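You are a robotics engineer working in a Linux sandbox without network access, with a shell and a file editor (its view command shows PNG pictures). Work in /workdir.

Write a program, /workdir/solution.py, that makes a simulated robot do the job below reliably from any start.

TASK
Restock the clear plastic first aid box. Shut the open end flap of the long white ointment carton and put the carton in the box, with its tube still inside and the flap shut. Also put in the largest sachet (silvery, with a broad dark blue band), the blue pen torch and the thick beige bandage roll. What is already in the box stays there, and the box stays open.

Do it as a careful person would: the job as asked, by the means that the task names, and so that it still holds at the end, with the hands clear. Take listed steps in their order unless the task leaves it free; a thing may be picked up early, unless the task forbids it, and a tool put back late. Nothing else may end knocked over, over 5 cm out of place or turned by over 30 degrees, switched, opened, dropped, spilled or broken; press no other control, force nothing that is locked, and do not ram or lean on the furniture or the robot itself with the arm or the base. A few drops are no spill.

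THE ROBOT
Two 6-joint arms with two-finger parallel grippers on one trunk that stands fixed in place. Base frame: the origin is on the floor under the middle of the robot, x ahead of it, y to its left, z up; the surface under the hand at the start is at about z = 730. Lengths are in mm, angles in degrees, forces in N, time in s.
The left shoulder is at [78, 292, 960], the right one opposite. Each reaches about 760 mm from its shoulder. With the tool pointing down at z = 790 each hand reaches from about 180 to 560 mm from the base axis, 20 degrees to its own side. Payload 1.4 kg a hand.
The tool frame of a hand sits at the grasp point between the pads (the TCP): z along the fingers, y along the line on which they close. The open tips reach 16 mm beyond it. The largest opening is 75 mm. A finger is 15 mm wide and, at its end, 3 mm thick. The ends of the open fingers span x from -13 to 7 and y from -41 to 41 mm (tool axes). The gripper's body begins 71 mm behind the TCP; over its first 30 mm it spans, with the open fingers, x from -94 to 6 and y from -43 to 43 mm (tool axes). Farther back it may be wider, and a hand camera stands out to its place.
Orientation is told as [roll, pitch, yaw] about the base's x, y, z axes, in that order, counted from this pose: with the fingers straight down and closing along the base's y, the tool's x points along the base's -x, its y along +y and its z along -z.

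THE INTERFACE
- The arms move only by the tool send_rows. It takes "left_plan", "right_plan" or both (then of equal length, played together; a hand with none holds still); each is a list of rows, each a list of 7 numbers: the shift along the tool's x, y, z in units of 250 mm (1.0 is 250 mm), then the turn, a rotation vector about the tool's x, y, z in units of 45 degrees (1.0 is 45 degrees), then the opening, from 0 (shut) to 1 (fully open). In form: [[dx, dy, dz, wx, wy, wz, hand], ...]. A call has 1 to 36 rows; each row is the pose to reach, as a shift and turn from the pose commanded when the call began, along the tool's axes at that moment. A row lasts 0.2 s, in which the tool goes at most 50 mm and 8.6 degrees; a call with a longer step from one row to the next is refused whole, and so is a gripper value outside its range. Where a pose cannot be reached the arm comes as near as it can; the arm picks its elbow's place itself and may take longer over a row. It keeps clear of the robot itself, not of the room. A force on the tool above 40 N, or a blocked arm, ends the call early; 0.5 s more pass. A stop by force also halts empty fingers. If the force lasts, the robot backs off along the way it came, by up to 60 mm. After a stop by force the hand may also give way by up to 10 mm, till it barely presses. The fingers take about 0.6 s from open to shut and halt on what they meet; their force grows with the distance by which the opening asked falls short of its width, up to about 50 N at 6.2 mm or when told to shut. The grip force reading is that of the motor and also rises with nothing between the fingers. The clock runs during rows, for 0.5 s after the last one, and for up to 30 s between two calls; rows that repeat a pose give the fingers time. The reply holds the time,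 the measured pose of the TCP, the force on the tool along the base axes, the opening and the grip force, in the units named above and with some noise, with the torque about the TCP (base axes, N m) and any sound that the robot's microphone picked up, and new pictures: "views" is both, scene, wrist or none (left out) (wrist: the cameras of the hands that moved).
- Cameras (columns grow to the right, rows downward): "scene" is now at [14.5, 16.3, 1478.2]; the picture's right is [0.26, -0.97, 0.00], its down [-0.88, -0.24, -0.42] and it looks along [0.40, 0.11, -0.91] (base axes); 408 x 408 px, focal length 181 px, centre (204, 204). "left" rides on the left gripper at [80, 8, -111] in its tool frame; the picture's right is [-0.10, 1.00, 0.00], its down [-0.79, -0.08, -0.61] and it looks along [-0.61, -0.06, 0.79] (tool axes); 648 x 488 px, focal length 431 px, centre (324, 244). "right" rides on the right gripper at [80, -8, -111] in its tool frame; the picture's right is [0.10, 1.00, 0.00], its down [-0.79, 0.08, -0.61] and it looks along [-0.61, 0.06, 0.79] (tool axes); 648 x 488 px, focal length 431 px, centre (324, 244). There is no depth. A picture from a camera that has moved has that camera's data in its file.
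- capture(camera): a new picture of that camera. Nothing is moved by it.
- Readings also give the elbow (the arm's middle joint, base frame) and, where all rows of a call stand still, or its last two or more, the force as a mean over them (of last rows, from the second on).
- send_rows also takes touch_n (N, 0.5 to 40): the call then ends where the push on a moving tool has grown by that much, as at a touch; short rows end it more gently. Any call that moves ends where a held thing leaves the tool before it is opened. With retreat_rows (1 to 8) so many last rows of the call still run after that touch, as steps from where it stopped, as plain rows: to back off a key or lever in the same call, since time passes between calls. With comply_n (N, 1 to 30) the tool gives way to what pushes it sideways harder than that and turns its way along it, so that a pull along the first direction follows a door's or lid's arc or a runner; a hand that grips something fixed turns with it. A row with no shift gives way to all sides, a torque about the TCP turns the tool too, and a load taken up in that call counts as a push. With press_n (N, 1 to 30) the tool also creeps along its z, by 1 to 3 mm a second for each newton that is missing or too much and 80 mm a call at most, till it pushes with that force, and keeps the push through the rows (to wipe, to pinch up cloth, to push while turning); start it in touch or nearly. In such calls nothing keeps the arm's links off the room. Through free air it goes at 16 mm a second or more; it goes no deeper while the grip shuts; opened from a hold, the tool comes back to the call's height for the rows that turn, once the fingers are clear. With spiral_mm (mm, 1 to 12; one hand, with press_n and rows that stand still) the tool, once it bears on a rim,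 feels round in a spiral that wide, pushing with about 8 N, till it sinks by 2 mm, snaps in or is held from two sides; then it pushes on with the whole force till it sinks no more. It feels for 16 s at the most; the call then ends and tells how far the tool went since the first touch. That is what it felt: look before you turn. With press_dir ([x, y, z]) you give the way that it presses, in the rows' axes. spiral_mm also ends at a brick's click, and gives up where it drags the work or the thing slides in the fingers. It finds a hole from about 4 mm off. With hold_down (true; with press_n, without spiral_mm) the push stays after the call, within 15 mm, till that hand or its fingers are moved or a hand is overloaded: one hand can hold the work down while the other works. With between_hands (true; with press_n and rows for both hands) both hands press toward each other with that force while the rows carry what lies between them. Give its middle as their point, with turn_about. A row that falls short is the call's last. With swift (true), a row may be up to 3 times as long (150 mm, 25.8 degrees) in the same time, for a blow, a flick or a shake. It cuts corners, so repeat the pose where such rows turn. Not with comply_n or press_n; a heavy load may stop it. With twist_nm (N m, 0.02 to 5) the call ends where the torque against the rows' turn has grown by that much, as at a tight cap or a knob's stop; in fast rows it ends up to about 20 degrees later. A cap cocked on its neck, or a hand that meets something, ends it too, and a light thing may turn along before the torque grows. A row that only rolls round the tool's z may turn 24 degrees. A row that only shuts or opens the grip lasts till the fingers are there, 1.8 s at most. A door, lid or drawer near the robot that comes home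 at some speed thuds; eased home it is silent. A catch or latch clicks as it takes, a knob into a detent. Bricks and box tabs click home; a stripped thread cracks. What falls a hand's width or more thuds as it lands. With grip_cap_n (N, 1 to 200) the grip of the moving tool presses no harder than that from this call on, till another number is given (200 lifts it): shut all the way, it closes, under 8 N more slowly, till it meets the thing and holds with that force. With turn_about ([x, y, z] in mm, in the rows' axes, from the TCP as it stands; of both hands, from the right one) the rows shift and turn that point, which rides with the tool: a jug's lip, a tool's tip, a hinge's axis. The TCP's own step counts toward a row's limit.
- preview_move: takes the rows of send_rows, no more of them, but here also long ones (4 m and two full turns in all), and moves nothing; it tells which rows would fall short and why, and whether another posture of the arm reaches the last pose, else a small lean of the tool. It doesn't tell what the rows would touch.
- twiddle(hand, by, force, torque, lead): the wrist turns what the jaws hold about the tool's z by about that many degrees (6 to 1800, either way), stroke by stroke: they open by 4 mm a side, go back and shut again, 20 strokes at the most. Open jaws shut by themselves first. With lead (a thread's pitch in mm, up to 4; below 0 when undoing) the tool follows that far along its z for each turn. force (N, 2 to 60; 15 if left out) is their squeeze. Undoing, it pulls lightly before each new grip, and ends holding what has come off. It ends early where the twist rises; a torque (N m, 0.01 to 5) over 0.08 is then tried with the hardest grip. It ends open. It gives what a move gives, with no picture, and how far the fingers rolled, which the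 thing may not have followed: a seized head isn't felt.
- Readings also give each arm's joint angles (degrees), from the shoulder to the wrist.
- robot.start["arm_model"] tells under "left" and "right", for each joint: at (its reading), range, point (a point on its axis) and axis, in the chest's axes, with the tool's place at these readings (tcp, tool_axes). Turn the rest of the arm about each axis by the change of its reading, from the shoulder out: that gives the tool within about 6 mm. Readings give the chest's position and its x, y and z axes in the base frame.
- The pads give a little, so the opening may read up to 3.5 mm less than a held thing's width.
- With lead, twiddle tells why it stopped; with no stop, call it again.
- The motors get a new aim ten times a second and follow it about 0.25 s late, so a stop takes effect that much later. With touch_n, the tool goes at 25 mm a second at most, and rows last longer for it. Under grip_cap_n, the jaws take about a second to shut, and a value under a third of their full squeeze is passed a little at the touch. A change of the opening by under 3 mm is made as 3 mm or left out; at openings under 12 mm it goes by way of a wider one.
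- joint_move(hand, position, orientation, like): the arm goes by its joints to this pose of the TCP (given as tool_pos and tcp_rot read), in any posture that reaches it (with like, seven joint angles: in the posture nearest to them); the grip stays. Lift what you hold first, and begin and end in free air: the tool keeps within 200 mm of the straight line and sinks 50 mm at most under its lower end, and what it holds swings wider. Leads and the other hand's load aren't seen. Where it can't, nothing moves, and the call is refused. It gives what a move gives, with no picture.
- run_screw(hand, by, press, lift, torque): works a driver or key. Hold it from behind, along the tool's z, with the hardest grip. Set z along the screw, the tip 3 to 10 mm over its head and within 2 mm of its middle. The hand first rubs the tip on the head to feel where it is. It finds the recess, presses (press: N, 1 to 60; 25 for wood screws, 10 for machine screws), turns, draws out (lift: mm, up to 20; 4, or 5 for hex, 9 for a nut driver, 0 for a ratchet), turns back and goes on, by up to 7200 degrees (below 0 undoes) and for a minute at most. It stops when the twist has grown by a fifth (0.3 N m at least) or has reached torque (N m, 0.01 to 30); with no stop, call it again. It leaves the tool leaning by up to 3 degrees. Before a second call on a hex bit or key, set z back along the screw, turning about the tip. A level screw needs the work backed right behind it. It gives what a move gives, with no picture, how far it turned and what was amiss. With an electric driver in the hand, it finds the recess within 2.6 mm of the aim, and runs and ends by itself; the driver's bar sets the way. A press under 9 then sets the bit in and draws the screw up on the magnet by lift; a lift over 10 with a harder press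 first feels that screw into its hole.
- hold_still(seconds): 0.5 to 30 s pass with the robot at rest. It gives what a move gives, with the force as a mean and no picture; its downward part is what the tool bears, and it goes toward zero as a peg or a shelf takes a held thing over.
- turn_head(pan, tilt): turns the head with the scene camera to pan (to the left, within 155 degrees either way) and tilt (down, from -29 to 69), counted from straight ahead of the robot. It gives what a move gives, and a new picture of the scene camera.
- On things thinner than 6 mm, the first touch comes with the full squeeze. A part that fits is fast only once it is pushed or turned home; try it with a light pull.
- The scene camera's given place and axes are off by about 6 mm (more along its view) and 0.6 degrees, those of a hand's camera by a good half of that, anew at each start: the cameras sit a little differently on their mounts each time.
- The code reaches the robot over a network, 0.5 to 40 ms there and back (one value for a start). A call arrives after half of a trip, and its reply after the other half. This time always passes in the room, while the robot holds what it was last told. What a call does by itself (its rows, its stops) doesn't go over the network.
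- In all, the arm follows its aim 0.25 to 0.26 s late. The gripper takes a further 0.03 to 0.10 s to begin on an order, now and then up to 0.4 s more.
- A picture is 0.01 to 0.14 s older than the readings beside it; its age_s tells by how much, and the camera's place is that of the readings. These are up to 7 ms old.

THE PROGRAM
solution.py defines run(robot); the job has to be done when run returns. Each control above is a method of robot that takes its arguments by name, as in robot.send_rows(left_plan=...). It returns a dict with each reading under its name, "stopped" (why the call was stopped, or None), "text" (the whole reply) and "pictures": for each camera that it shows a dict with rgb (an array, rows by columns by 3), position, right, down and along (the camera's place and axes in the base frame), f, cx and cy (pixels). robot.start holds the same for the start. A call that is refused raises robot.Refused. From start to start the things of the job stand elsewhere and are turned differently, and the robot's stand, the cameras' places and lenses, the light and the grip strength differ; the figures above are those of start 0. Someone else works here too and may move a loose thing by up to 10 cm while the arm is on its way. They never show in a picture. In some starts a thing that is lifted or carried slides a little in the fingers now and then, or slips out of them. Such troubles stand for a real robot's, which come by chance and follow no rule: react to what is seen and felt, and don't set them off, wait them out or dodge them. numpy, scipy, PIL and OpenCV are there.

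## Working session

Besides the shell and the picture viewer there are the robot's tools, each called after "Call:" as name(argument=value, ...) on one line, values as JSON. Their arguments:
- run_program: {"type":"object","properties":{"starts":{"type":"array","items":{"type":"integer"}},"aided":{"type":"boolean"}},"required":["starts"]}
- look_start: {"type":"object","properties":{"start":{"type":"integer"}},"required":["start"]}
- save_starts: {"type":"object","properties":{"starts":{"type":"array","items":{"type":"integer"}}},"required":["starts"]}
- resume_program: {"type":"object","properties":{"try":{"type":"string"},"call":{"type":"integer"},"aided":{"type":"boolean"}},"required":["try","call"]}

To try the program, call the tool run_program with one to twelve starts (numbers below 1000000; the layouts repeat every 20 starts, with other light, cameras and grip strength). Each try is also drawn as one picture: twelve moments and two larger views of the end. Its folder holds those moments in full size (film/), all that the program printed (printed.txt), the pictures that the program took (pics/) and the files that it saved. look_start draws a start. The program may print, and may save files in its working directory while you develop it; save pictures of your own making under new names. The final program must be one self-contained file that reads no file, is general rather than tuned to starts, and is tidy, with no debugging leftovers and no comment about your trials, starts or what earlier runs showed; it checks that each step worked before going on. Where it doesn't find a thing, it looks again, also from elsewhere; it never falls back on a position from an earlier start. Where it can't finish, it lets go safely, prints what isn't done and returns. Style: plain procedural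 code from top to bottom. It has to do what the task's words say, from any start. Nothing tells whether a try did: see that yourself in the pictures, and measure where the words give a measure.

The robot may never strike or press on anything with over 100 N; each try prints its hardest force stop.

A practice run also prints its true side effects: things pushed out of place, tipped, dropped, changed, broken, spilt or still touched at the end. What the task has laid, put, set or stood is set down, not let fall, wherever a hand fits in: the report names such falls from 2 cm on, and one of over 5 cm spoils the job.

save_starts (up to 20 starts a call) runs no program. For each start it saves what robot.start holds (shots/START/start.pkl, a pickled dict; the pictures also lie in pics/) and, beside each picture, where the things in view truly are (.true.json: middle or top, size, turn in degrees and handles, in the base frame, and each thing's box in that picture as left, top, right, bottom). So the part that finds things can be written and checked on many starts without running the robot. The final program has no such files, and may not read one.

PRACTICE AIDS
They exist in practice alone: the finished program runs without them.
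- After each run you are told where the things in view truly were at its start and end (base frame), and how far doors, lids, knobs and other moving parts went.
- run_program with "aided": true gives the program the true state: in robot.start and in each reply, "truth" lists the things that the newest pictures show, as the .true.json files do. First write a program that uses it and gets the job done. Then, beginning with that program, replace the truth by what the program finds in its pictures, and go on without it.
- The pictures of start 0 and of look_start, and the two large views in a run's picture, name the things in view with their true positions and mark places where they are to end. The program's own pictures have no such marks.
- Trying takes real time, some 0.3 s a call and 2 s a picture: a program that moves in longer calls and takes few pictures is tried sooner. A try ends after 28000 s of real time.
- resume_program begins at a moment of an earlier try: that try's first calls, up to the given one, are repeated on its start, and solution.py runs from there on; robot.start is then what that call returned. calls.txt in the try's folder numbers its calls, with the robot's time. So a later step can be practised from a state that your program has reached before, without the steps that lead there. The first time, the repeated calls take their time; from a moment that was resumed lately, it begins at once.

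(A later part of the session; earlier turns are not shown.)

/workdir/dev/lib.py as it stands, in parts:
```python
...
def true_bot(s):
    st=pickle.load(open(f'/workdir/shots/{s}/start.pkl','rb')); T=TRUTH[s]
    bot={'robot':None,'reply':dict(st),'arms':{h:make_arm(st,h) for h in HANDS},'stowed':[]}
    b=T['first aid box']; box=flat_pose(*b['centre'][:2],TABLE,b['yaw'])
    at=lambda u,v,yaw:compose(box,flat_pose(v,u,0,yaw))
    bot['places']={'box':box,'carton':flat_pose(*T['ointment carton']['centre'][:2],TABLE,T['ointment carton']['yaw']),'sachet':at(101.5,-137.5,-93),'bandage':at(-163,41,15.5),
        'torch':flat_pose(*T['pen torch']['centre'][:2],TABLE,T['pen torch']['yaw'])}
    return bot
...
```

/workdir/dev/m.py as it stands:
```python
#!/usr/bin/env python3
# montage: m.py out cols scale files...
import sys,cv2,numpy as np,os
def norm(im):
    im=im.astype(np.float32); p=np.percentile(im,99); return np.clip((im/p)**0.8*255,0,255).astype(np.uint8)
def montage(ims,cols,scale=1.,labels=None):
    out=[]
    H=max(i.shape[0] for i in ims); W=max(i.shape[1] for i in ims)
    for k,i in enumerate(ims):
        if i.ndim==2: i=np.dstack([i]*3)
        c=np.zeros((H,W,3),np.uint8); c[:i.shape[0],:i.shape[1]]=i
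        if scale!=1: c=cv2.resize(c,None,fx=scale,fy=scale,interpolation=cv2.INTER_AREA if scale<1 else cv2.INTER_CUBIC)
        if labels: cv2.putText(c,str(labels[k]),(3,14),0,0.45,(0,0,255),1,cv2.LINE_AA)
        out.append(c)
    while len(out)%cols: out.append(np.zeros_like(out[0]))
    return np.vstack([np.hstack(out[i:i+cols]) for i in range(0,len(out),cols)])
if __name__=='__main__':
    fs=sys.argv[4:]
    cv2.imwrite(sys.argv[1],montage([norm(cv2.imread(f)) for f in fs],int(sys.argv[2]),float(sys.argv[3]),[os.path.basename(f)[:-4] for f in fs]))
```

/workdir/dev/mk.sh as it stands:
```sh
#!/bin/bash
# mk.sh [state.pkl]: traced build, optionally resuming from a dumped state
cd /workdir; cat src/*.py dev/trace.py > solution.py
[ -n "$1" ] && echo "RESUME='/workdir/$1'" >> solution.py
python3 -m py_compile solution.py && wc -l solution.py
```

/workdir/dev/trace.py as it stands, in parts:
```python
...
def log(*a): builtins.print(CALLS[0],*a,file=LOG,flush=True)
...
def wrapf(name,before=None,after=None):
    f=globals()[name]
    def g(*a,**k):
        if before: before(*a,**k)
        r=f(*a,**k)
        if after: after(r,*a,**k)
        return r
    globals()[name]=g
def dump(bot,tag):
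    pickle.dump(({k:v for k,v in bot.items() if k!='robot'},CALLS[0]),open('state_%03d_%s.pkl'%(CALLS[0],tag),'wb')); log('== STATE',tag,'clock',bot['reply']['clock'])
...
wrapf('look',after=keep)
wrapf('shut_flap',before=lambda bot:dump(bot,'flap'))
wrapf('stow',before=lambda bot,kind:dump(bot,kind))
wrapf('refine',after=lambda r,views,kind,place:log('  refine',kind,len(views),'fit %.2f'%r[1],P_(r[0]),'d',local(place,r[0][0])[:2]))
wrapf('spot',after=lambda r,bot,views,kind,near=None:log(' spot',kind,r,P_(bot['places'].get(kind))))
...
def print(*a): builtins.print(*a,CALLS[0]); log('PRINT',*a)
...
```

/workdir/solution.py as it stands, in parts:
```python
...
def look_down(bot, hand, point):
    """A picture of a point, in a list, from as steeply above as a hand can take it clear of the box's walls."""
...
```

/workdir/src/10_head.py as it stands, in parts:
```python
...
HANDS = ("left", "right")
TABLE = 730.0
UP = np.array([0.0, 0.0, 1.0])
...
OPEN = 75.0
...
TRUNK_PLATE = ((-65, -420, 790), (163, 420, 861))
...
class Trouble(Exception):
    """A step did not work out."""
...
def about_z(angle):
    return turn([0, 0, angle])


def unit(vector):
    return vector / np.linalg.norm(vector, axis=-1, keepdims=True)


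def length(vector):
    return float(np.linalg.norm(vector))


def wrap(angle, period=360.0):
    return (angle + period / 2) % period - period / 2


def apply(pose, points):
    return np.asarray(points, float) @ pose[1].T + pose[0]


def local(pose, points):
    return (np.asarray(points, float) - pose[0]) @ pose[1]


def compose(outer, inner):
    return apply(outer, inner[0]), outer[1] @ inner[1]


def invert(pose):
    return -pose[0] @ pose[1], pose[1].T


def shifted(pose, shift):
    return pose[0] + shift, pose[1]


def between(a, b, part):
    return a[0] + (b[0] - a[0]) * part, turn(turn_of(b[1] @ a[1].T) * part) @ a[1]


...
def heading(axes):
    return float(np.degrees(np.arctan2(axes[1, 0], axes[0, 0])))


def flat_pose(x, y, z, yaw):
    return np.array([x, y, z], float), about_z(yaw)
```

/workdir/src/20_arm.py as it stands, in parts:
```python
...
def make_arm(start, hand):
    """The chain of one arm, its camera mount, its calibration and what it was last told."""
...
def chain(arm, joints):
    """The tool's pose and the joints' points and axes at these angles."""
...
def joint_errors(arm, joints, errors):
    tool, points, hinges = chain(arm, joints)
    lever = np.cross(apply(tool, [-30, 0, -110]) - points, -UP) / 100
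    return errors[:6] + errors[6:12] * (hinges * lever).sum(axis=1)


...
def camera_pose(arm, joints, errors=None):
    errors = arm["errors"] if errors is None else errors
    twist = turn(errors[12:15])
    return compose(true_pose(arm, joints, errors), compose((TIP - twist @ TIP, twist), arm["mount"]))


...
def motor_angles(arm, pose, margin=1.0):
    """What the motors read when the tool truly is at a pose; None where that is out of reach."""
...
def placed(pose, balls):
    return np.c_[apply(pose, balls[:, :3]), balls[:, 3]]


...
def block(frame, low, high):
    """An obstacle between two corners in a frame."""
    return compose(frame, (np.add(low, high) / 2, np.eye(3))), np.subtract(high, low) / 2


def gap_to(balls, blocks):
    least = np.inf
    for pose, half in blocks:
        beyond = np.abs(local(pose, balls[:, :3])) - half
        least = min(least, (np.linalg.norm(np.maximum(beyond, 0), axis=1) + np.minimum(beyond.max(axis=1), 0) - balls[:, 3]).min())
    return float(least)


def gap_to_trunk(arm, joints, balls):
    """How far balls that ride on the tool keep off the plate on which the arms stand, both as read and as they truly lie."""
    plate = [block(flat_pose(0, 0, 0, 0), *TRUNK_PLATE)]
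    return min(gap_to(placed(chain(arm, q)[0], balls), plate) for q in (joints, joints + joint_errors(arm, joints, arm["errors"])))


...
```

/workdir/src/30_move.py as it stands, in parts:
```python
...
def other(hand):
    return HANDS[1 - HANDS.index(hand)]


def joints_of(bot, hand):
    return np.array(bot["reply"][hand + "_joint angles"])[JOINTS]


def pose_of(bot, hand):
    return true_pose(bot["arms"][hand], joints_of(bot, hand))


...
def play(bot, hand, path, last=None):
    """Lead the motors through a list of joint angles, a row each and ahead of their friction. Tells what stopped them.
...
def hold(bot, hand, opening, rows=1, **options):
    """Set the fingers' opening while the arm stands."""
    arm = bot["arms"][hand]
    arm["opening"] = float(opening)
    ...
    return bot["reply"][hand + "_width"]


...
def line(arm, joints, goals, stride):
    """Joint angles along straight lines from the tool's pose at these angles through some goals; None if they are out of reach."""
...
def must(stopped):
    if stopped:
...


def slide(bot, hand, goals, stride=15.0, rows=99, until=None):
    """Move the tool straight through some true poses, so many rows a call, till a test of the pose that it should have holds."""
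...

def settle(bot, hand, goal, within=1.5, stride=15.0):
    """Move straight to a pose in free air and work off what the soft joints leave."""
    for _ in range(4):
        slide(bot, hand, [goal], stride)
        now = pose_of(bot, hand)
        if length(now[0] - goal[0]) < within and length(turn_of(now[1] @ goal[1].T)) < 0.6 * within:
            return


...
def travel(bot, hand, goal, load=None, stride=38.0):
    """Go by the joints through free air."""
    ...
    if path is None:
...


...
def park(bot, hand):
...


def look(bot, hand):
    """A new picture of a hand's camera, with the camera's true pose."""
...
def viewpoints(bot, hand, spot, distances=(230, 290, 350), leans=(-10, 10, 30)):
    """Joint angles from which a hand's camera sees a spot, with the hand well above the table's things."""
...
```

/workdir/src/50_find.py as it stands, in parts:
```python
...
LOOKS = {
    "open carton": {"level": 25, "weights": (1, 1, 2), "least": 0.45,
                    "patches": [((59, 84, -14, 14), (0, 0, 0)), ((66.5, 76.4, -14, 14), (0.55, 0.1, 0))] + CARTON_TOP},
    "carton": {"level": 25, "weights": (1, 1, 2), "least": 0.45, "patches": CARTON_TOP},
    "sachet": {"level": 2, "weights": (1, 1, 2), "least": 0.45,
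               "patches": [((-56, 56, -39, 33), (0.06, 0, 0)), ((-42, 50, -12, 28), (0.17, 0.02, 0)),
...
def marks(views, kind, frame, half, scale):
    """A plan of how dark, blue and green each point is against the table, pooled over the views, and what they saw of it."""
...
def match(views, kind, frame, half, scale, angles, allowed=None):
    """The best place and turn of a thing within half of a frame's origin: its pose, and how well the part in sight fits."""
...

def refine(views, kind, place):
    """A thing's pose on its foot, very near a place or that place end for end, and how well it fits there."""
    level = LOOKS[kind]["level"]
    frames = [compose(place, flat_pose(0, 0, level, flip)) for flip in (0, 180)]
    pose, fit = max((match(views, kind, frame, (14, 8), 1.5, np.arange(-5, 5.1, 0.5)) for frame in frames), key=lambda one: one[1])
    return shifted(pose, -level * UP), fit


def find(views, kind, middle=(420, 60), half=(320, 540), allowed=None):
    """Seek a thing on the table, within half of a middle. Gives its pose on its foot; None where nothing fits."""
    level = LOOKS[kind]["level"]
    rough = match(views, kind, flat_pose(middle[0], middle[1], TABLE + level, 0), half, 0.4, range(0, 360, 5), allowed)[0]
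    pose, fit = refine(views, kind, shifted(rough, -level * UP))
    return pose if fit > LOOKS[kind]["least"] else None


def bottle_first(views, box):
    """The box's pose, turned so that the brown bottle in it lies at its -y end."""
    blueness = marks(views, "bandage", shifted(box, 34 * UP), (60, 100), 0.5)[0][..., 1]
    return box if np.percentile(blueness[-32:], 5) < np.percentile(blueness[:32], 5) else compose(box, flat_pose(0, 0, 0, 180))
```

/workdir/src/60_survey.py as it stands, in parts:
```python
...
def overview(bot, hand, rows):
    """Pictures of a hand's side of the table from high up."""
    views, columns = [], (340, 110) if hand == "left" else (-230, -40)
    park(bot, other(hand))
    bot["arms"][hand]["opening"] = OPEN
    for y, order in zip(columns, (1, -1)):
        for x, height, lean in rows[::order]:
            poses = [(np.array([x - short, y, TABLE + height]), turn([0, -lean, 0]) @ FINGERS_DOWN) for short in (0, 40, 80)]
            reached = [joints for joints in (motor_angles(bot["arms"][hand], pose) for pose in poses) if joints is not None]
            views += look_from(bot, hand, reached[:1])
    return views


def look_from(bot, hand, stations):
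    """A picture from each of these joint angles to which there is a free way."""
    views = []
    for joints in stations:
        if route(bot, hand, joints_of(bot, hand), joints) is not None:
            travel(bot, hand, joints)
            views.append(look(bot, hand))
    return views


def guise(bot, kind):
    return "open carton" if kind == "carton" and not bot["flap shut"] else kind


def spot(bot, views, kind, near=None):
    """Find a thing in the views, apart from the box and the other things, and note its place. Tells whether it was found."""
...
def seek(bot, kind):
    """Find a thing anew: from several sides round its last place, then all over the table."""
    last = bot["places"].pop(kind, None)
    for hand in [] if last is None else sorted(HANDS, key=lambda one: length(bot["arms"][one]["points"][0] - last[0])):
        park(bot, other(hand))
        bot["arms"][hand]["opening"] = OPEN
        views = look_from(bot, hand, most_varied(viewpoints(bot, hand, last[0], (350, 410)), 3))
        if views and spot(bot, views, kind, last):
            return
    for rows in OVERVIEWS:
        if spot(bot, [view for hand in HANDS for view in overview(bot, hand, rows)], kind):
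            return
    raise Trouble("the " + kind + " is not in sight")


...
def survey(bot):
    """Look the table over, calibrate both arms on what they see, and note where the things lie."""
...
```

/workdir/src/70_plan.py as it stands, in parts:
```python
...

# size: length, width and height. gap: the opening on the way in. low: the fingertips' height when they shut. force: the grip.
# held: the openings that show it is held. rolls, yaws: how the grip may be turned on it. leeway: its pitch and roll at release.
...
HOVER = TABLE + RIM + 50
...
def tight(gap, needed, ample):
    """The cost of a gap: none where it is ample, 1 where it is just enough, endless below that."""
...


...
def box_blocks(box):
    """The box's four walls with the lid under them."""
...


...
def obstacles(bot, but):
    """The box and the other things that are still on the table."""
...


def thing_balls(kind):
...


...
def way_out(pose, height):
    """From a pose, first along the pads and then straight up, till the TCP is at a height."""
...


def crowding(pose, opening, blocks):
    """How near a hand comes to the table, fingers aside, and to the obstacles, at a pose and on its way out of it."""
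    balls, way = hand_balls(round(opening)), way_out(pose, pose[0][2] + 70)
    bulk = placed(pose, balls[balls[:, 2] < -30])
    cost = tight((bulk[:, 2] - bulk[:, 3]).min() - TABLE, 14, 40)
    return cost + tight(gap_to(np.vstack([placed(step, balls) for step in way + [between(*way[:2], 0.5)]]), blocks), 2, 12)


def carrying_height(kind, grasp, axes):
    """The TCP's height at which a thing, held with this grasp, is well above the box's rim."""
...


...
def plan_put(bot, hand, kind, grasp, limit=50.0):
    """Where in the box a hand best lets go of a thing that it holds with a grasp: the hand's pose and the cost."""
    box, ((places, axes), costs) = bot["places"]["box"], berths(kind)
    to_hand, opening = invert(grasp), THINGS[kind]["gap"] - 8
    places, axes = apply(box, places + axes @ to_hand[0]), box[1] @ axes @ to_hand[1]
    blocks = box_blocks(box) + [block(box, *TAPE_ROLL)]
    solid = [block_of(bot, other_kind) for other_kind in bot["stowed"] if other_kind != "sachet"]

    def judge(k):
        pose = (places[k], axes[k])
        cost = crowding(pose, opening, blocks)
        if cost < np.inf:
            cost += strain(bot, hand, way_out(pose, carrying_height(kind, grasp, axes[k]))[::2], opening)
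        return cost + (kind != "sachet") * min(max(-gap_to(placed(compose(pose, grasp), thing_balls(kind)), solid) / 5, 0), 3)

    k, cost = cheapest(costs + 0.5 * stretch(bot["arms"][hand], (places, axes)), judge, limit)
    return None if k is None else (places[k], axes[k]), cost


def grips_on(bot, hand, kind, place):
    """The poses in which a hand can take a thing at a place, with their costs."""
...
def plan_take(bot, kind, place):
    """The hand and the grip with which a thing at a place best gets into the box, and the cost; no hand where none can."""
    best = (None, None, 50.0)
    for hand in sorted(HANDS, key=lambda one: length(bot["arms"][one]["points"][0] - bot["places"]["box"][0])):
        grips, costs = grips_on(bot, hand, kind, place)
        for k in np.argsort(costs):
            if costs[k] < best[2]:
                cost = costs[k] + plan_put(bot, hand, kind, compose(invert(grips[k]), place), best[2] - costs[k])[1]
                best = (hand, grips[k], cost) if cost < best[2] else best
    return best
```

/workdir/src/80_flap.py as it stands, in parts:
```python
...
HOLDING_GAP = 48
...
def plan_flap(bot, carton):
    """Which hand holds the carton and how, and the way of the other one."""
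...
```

```bash
cd /workdir && python3 - <<'E'
p='/workdir/src/20_arm.py'; s=open(p).read()
s=s.replace('''    """How far balls that ride on the tool keep off the plate on which the arms stand, both as read and as they truly lie."""
    plate = [block(flat_pose(0, 0, 0, 0), *TRUNK_PLATE)]
    return min(gap_to(placed(chain(arm, q)[0], balls), plate) for q in (joints, joints + joint_errors(arm, joints, arm["errors"])))
''','''    """How far balls that ride on the tool keep off the plate on which the arms stand: as read, and less strictly as calibrated."""
    plate, bent = [block(flat_pose(0, 0, 0, 0), *TRUNK_PLATE)], joints + joint_errors(arm, joints, arm["errors"])
    return min(gap_to(placed(chain(arm, joints)[0], balls), plate), gap_to(placed(chain(arm, bent)[0], balls), plate) + 6)
''')
open(p,'w').write(s)
p='/workdir/src/70_plan.py'; s=open(p).read()
a=s.index('# size: length'); b=s.index('RIM = ')
s=s[:a]+'''# size: length, width and height. gap, loose: the opening on the way in, and to let go. low: the fingertips' height when they shut.
# force: the grip. held: the openings that show it is held. rolls, yaws: how the grip may be turned on it.
# leeway: its pitch and roll when it is let go. spot: where in the box it goes best.
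THINGS = {
    "carton": {"size": (118, 31, 25), "gap": 48, "loose": 39, "low": 4, "force": 9, "held": (21, 36),
               "rolls": (0, -6, 6, -12, 12), "yaws": (0,), "leeway": (10, 12), "spot": (-12, 12)},
    "sachet": {"size": (110, 62, 5), "gap": 42, "loose": 32, "low": -5, "force": 7, "held": (0, 16),
               "rolls": (0,), "yaws": (0, -25, 25), "leeway": (20, 30), "spot": (28, 22)},
    "torch": {"size": (123, 19, 16), "gap": 40, "loose": 27, "low": 1.5, "force": 12, "held": (11, 24),
              "rolls": (0, -8, 8, -16, 16), "yaws": (0,), "leeway": (12, 25), "spot": (-36, 15)},
    "bandage": {"size": (77, 42, 42), "gap": 56, "loose": 49, "low": 3, "force": 8, "held": (18, 48),
                "rolls": (0, -12, 12, -20, 20, -28, 28), "yaws": (0,), "leeway": (18, 40), "spot": (28, 10)},
}
'''+s[b:]
s=s.replace('invert(grasp), THINGS[kind]["gap"] - 8','invert(grasp), THINGS[kind]["loose"]')
s=s.replace('''    return cost + tight(gap_to(np.vstack([placed(step, balls) for step in way + [between(*way[:2], 0.5)]]), blocks), 2, 12)''','''    return cost + 2 * tight(gap_to(np.vstack([placed(step, balls) for step in way + [between(*way[:2], 0.5)]]), blocks), 1, 14)''')
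open(p,'w').write(s)
E
cat > dev/t34.py <<'E'
exec(open('dev/lib.py').read())
# Monte-Carlo of the planners with calibrated arms' offsets and moved things
seed=int(sys.argv[1]); rng=np.random.default_rng(seed); N=int(sys.argv[2])
def free(bot,kind,place):
    balls=placed(place,thing_balls(kind)); u=local(bot['places']['box'],balls[:,:3])
    return gap_to(balls,obstacles(bot,kind))>12 and u[:,0].min()>-205 and u[:,1].max()<250 and np.abs(local(bot['places']['box'],place[0])[:2]/[85,124]).max()>1 and u[:,0].max()<90
for it in range(N):
    s=int(rng.integers(20)); bot=true_bot(s); kind=rng.choice(['flap','carton','sachet','torch','torch','bandage']); k='carton' if kind=='flap' else kind
    for o in THINGS:
        if o==k: break
        del bot['places'][o]
    P=bot['places'][k]
    for _ in range(200):
        a=rng.uniform(0,2*np.pi); Q=(P[0]+rng.uniform(30,100)*np.array([np.cos(a),np.sin(a),0]),about_z(rng.uniform(-25,25))@P[1])
        if free(bot,k,Q): break
    else: continue
    bot['places'][k]=Q; t0=time.time()
    if kind=='flap':
        try: r=plan_flap(bot,Q)[0]
        except Trouble: r=None
        c=0
    else: r,_,c=plan_take(bot,k,Q)
    grab=[h for h in HANDS if r is None and min(grips_on(bot,h,k,Q)[1])<np.inf]
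    print(s,kind,Q[0][:2].round(),round(heading(Q[1])),r,'%.1f'%c,grab if r is None else '','%.0fs'%(time.time()-t0),flush=True)
E
(timeout 500 python3 dev/t34.py 1 110 > /tmp/mc1.txt & timeout 500 python3 dev/t34.py 2 110 > /tmp/mc2.txt; wait); cat /tmp/mc?.txt | awk '{n[$2]++} /None/{f[$2]++} END{for(k in n) print k,n[k],f[k]}'; grep -h None /tmp/mc?.txt; cat /tmp/mc?.txt | awk '{print $NF}' | sort -n | tail -5
```

```text
sachet 37 
bandage 37 
carton 50 
torch 63 
flap 33 4
13 flap [385.  31.] -156 None 0.0 ['left', 'right'] 0s
4 flap [348. 105.] -158 None 0.0 ['left', 'right'] 0s
0 flap [310.  34.] -153 None 0.0 ['left', 'right'] 3s
0 flap [381.  92.] -152 None 0.0 ['left', 'right'] 0s
3s
3s
4s
4s
5s
```

```bash
cd /workdir && python3 - <<'E'
p='/workdir/src/50_find.py'; s=open(p).read()
a=s.index('def refine('); b=s.index('def bottle_first(')
s=s[:a]+'''def refine(views, kind, place):
    """A thing's pose on its foot, very near a place, and how well it fits there."""
    level = LOOKS[kind]["level"] * UP
    pose, fit = match(views, kind, shifted(place, level), (14, 8), 1.5, np.arange(-5, 5.1, 0.5))
    return shifted(pose, -level), fit


def find(views, kind, middle=(420, 60), half=(320, 540), allowed=None):
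    """Seek a thing on the table, within half of a middle. Gives its pose on its foot; None where nothing fits."""
    level = LOOKS[kind]["level"]
    rough = match(views, kind, flat_pose(middle[0], middle[1], TABLE + level, 0), half, 0.4, range(0, 360, 5), allowed)[0]
    pose, fit = max((refine(views, kind, compose(rough, flat_pose(0, 0, -level, flip))) for flip in (0, 180)), key=lambda one: one[1])
    return pose if fit > LOOKS[kind]["least"] else None


def flap_stands_out(views, carton):
    """Whether the dark band of the flap shows beyond the carton's end, seen from above."""
    darkness = marks(views, "carton", compose(carton, flat_pose(73, 0, 25, 0)), (9, 11), 1.0)[0][..., 0]
    return darkness.mean(axis=0).max() > 0.38


'''+s[b:]
open(p,'w').write(s)
p='/workdir/src/60_survey.py'; s=open(p).read()
s=s.replace('''def guise(bot, kind):''','''def look_down(bot, point):
    """A picture of a point, in a list, from as steeply above as a hand can take it clear of the box's walls."""
    walls = box_blocks(bot["places"]["box"])

    def cost(joints):
        sight = np.linspace(point + 20 * UP, camera_pose(bot["arms"][hand], joints)[0], 20)
        slant = np.degrees(np.arccos(unit(sight[-1] - sight[0])[2]))
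        return slant + max(30 - gap_to(np.c_[sight, np.zeros(20)], walls), 0) + np.abs(joints - joints_of(bot, hand)).sum() / 40

    for hand in nearest_first(bot, point):
        park(bot, other(hand))
        views = look_from(bot, hand, sorted(viewpoints(bot, hand, point, (260, 320), (-25, -12, 0, 15, 30)), key=cost)[:1])
        if views:
            return views
    return []


def guise(bot, kind):''')
s=s.replace('''    park(bot, other(hand))
    bot["arms"][hand]["opening"] = OPEN
    for y, order''','''    park(bot, other(hand))
    for y, order''')
s=s.replace('''    views = []
    for joints in stations:
''','''    views, bot["arms"][hand]["opening"] = [], OPEN
    for joints in stations:
''')
s=s.replace('''    for hand in [] if last is None else sorted(HANDS, key=lambda one: length(bot["arms"][one]["points"][0] - last[0])):
        park(bot, other(hand))
        bot["arms"][hand]["opening"] = OPEN
''','''    for hand in [] if last is None else nearest_first(bot, last[0]):
        park(bot, other(hand))
''')
open(p,'w').write(s)
p='/workdir/src/30_move.py'; s=open(p).read()
s=s.replace('''def joints_of(bot, hand):''','''def nearest_first(bot, point):
    return sorted(HANDS, key=lambda hand: length(bot["arms"][hand]["points"][0] - point))


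def joints_of(bot, hand):''')
s=s.replace("def settle(bot, hand, goal, within=1.5, stride=15.0):","def settle(bot, hand, goal, within=2.2, stride=15.0):")
open(p,'w').write(s)
p='/workdir/src/70_plan.py'; s=open(p).read()
s=s.replace('''sorted(HANDS, key=lambda one: length(bot["arms"][one]["points"][0] - bot["places"]["box"][0]))''','''nearest_first(bot, bot["places"]["box"][0])''')
open(p,'w').write(s)
E
cat > src/90_job.py <<'E'
# ---------------------------------------------------------------- taking and setting down

def go_above(bot, hand, pose, load=None):
    joints = motor_angles(bot["arms"][hand], pose)
    if joints is None:
        raise Trouble("a pose is out of reach")
    travel(bot, hand, joints, load, 38.0 if load is None else 26.0)


def rise(bot, hand, height=HOVER, stride=15.0):
    """Draw a hand straight out of where it is, as high as the arm allows up to a height. Tells what stopped it."""
    pose, backed, hover = way_out(pose_of(bot, hand), height)
    ways = [[backed, between(backed, hover, part)] for part in (1, 0.7, 0.4, 0)] + [[between(pose, backed, 0.5)]]
    paths = (line(bot["arms"][hand], joints_of(bot, hand), goals, stride) for goals in ways)
    return play(bot, hand, next(filter(None, paths), [])) if pose[0][2] < height - 5 else None


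def lower(bot, hand, goals, push):
    """Go down through some poses in small steps, till the hand bears on something: its force grows and it stays behind."""
    def bears(wanted):
        return bot["reply"][hand + "_wrist_force"][2] + (pose_of(bot, hand)[0][2] - wanted[0][2]) / 2 > push

    slide(bot, hand, goals, 3.0, 2, bears)


def has_moved(place, known, way, angle):
    return length(place[0] - known[0]) > way or abs(wrap(heading(place[1]) - heading(known[1]), 180)) > angle


def reach_for(bot, hand, kind, grip, opening, sure):
    """Bring the open fingers just over a thing and look whether it still lies there, unless that is sure.

    Gives the grip as that look corrects it; None if the thing seems to have moved.
    """
    known = bot["places"][kind]
    _, backed, hover = way_out(grip, HOVER)
    park(bot, other(hand))
    bot["arms"][hand]["opening"] = opening
    go_above(bot, hand, hover)
    settle(bot, hand, shifted(backed, 8 * UP), 4.0)
    place, fit = refine([look(bot, hand)], guise(bot, kind), known)
    if fit > LOOKS[kind]["least"] and not has_moved(place, known, 13, 4.5):
        bot["places"][kind] = (apply(place, local(place, known[0]) * [1, 0, 0]), place[1])
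    elif not sure:
        must(rise(bot, hand))
        return None
    grip = compose(bot["places"][kind], compose(invert(known), grip))
    settle(bot, hand, way_out(grip, HOVER)[1])
    return grip


def holds(bot, hand, kind):
    least, most = THINGS[kind]["held"]
    return least < bot["reply"][hand + "_width"] < most and bot["reply"][hand + "_finger_force"] > 1.2


def close_on(bot, hand, kind, grip):
    """Go down into a grip and shut the fingers. The sachet is pinched up into a fold while they press on it."""
    if kind == "sachet":
        lower(bot, hand, [shifted(grip, -8 * UP)], 7.0)
    else:
        slide(bot, hand, [grip], 8)
        if pose_of(bot, hand)[0][2] - grip[0][2] > 9:
            raise Trouble("the fingers met something beside the " + kind)
    hold(bot, hand, 1.0 if kind == "sachet" else 0.0, grip_cap_n=THINGS[kind]["force"])
    hold(bot, hand, bot["arms"][hand]["opening"], rows=2)
    if not holds(bot, hand, kind):
        raise Trouble("the fingers missed the " + kind)


def pick_up(bot, hand, kind, grip):
    """Shut the fingers on a thing and lift it. Gives its pose in the hand."""
    close_on(bot, hand, kind, grip)
    grasp = compose(invert(pose_of(bot, hand)), bot["places"][kind])
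    grasp = shifted(grasp, [0, -apply(grasp, [0, 0, THINGS[kind]["size"][2] / 2])[1], 0])
    bot["held"] = (hand, kind, grasp)
    must(rise(bot, hand, carrying_height(kind, grasp, grip[1]), 10))
    return grasp


def release(bot, hand, kind):
    hold(bot, hand, max(THINGS[kind]["loose"], bot["reply"][hand + "_width"] + 7), rows=3)
    bot["held"] = None
    must(rise(bot, hand))


def set_down(bot, pose):
    """Carry the held thing to where the hand has a pose, lower it till it rests, and let go."""
    hand, kind, grasp = bot["held"]
    _, backed, hover = way_out(pose, carrying_height(kind, grasp, pose[1]))
    go_above(bot, hand, hover, placed(grasp, thing_balls(kind)))
    look(bot, hand)
    settle(bot, hand, between(hover, backed, 0.4), 2.5, 10)
    if not holds(bot, hand, kind):
        raise Trouble("the " + kind + " has slipped")
    lower(bot, hand, [backed, pose], 6.0)
    if pose_of(bot, hand)[0][2] - pose[0][2] > 42:
        raise Trouble("the " + kind + " met something on its way down")
    bot["places"][kind] = compose(pose_of(bot, hand), grasp)
    release(bot, hand, kind)


# ---------------------------------------------------------------- the job

def fold_flap(bot, hand, way):
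    """Lead the shut fingers along a way round the flap's hinge and push on till it clicks."""
    inward = bot["places"]["carton"][1] @ [-1, 0, 0]
    hold(bot, hand, 0, grip_cap_n=8)
    go_above(bot, hand, way[0])
    settle(bot, hand, way[1], 1.5)
    slide(bot, hand, way[2:] + [shifted(way[-1], 20 * inward)], 3.0, 2, lambda _: "click" in bot["reply"]["text"])
    slide(bot, hand, [shifted(way[-1], 6 * UP - 18 * inward)])
    must(rise(bot, hand))


def shut_flap(bot, sure):
    """One hand holds the carton on the table while the other folds its flap in."""
    known = bot["places"]["carton"]
    hand, grip, way = plan_flap(bot, known)
    grip = reach_for(bot, hand, "carton", grip, HOLDING_GAP, sure)
    if grip is not None:
        close_on(bot, hand, "carton", grip)
        fold_flap(bot, other(hand), [compose(bot["places"]["carton"], compose(invert(known), pose)) for pose in way])
        release(bot, hand, "carton")


def stow(bot, kind, sure):
    """Take a thing from the table and lay it in the box. Tells whether it got there."""
    hand, grip, _ = plan_take(bot, kind, bot["places"][kind])
    if hand is None:
        raise Trouble("no hand can bring the " + kind + " to the box")
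    grip = reach_for(bot, hand, kind, grip, THINGS[kind]["gap"], sure)
    if grip is None:
        return False
    pose = plan_put(bot, hand, kind, pick_up(bot, hand, kind, grip))[0]
    if pose is None:
        raise Trouble("the " + kind + " does not fit in as it is held")
    set_down(bot, pose)
    return True


def clear_hands(bot):
    """Lay back what is still held, open the fingers and lift both hands."""
    if bot["held"] and holds(bot, *bot["held"][:2]):
        hand, kind, grasp = bot["held"]
        pose = compose(bot["places"][kind], invert(grasp))
        rise(bot, hand, carrying_height(kind, grasp, pose[1]))
        set_down(bot, shifted(pose, -3 * UP))
    bot["held"] = None
    for hand in HANDS:
        if bot["arms"][hand]["opening"] < 2:
            hold(bot, hand, bot["reply"][hand + "_width"] + 14, rows=3)
        rise(bot, hand)


def locate(bot, kind):
    """Look where a thing lies now, and of the carton whether its flap is shut. Tells whether it lies as it did before."""
    known = bot["places"].get(kind)
    for _ in range(3):
        views = look_down(bot, bot["places"][kind][0]) if kind in bot["places"] else []
        if views and spot(bot, views, kind, bot["places"][kind]):
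            if kind == "carton":
                bot["flap shut"] = not flap_stands_out(views, bot["places"][kind])
            return known is not None and not has_moved(bot["places"][kind], known, 6, 4)
        seek(bot, kind)
    return False


def restock(bot, kind):
    """Work on a thing till it is in the box, looking anew before each step and after each mishap."""
    last = None
    for _ in range(9):
        try:
            unmoved = locate(bot, kind)
            step = "flap" if kind == "carton" and not bot["flap shut"] else "stow"
            sure, last = unmoved and step == last, step
            if step == "flap":
                shut_flap(bot, sure)
            elif stow(bot, kind, sure):
                bot["stowed"].append(kind)
                look_down(bot, bot["places"]["box"][0])
                return
        except (Trouble, bot["robot"].Refused) as trouble:
            print("Trying again:", trouble)
            clear_hands(bot)


def run(robot):
    bot = {"robot": robot, "reply": robot.start, "arms": {hand: make_arm(robot.start, hand) for hand in HANDS},
           "places": {}, "stowed": [], "flap shut": False, "held": None}
    survey(bot)
    job(bot)


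def job(bot):
    look_down(bot, bot["places"]["box"][0])
    for kind in THINGS:
        if kind not in bot["stowed"]:
            restock(bot, kind)
    for hand in HANDS:
        park(bot, hand)
E
python3 - <<'E'
p='/workdir/dev/trace.py'; s=open(p).read()
s=s.replace("""wrapf('shut_flap',before=lambda bot:dump(bot,'flap'))
wrapf('stow',before=lambda bot,kind:dump(bot,kind))
""","""wrapf('locate',before=lambda bot,kind:dump(bot,kind),after=lambda r,bot,kind:log(' located',kind,r,'shut',bot['flap shut']))
wrapf('flap_stands_out',after=lambda r,views,c:log('  flapdark %.2f'%marks(views, "carton", compose(c, flat_pose(73, 0, 25, 0)), (9, 11), 1.0)[0][..., 0].mean(axis=0).max(),local(c,views[0]['pose'][0])))
""")
open(p,'w').write(s)
E
dev/mk.sh
```

```text
1308 solution.py
```

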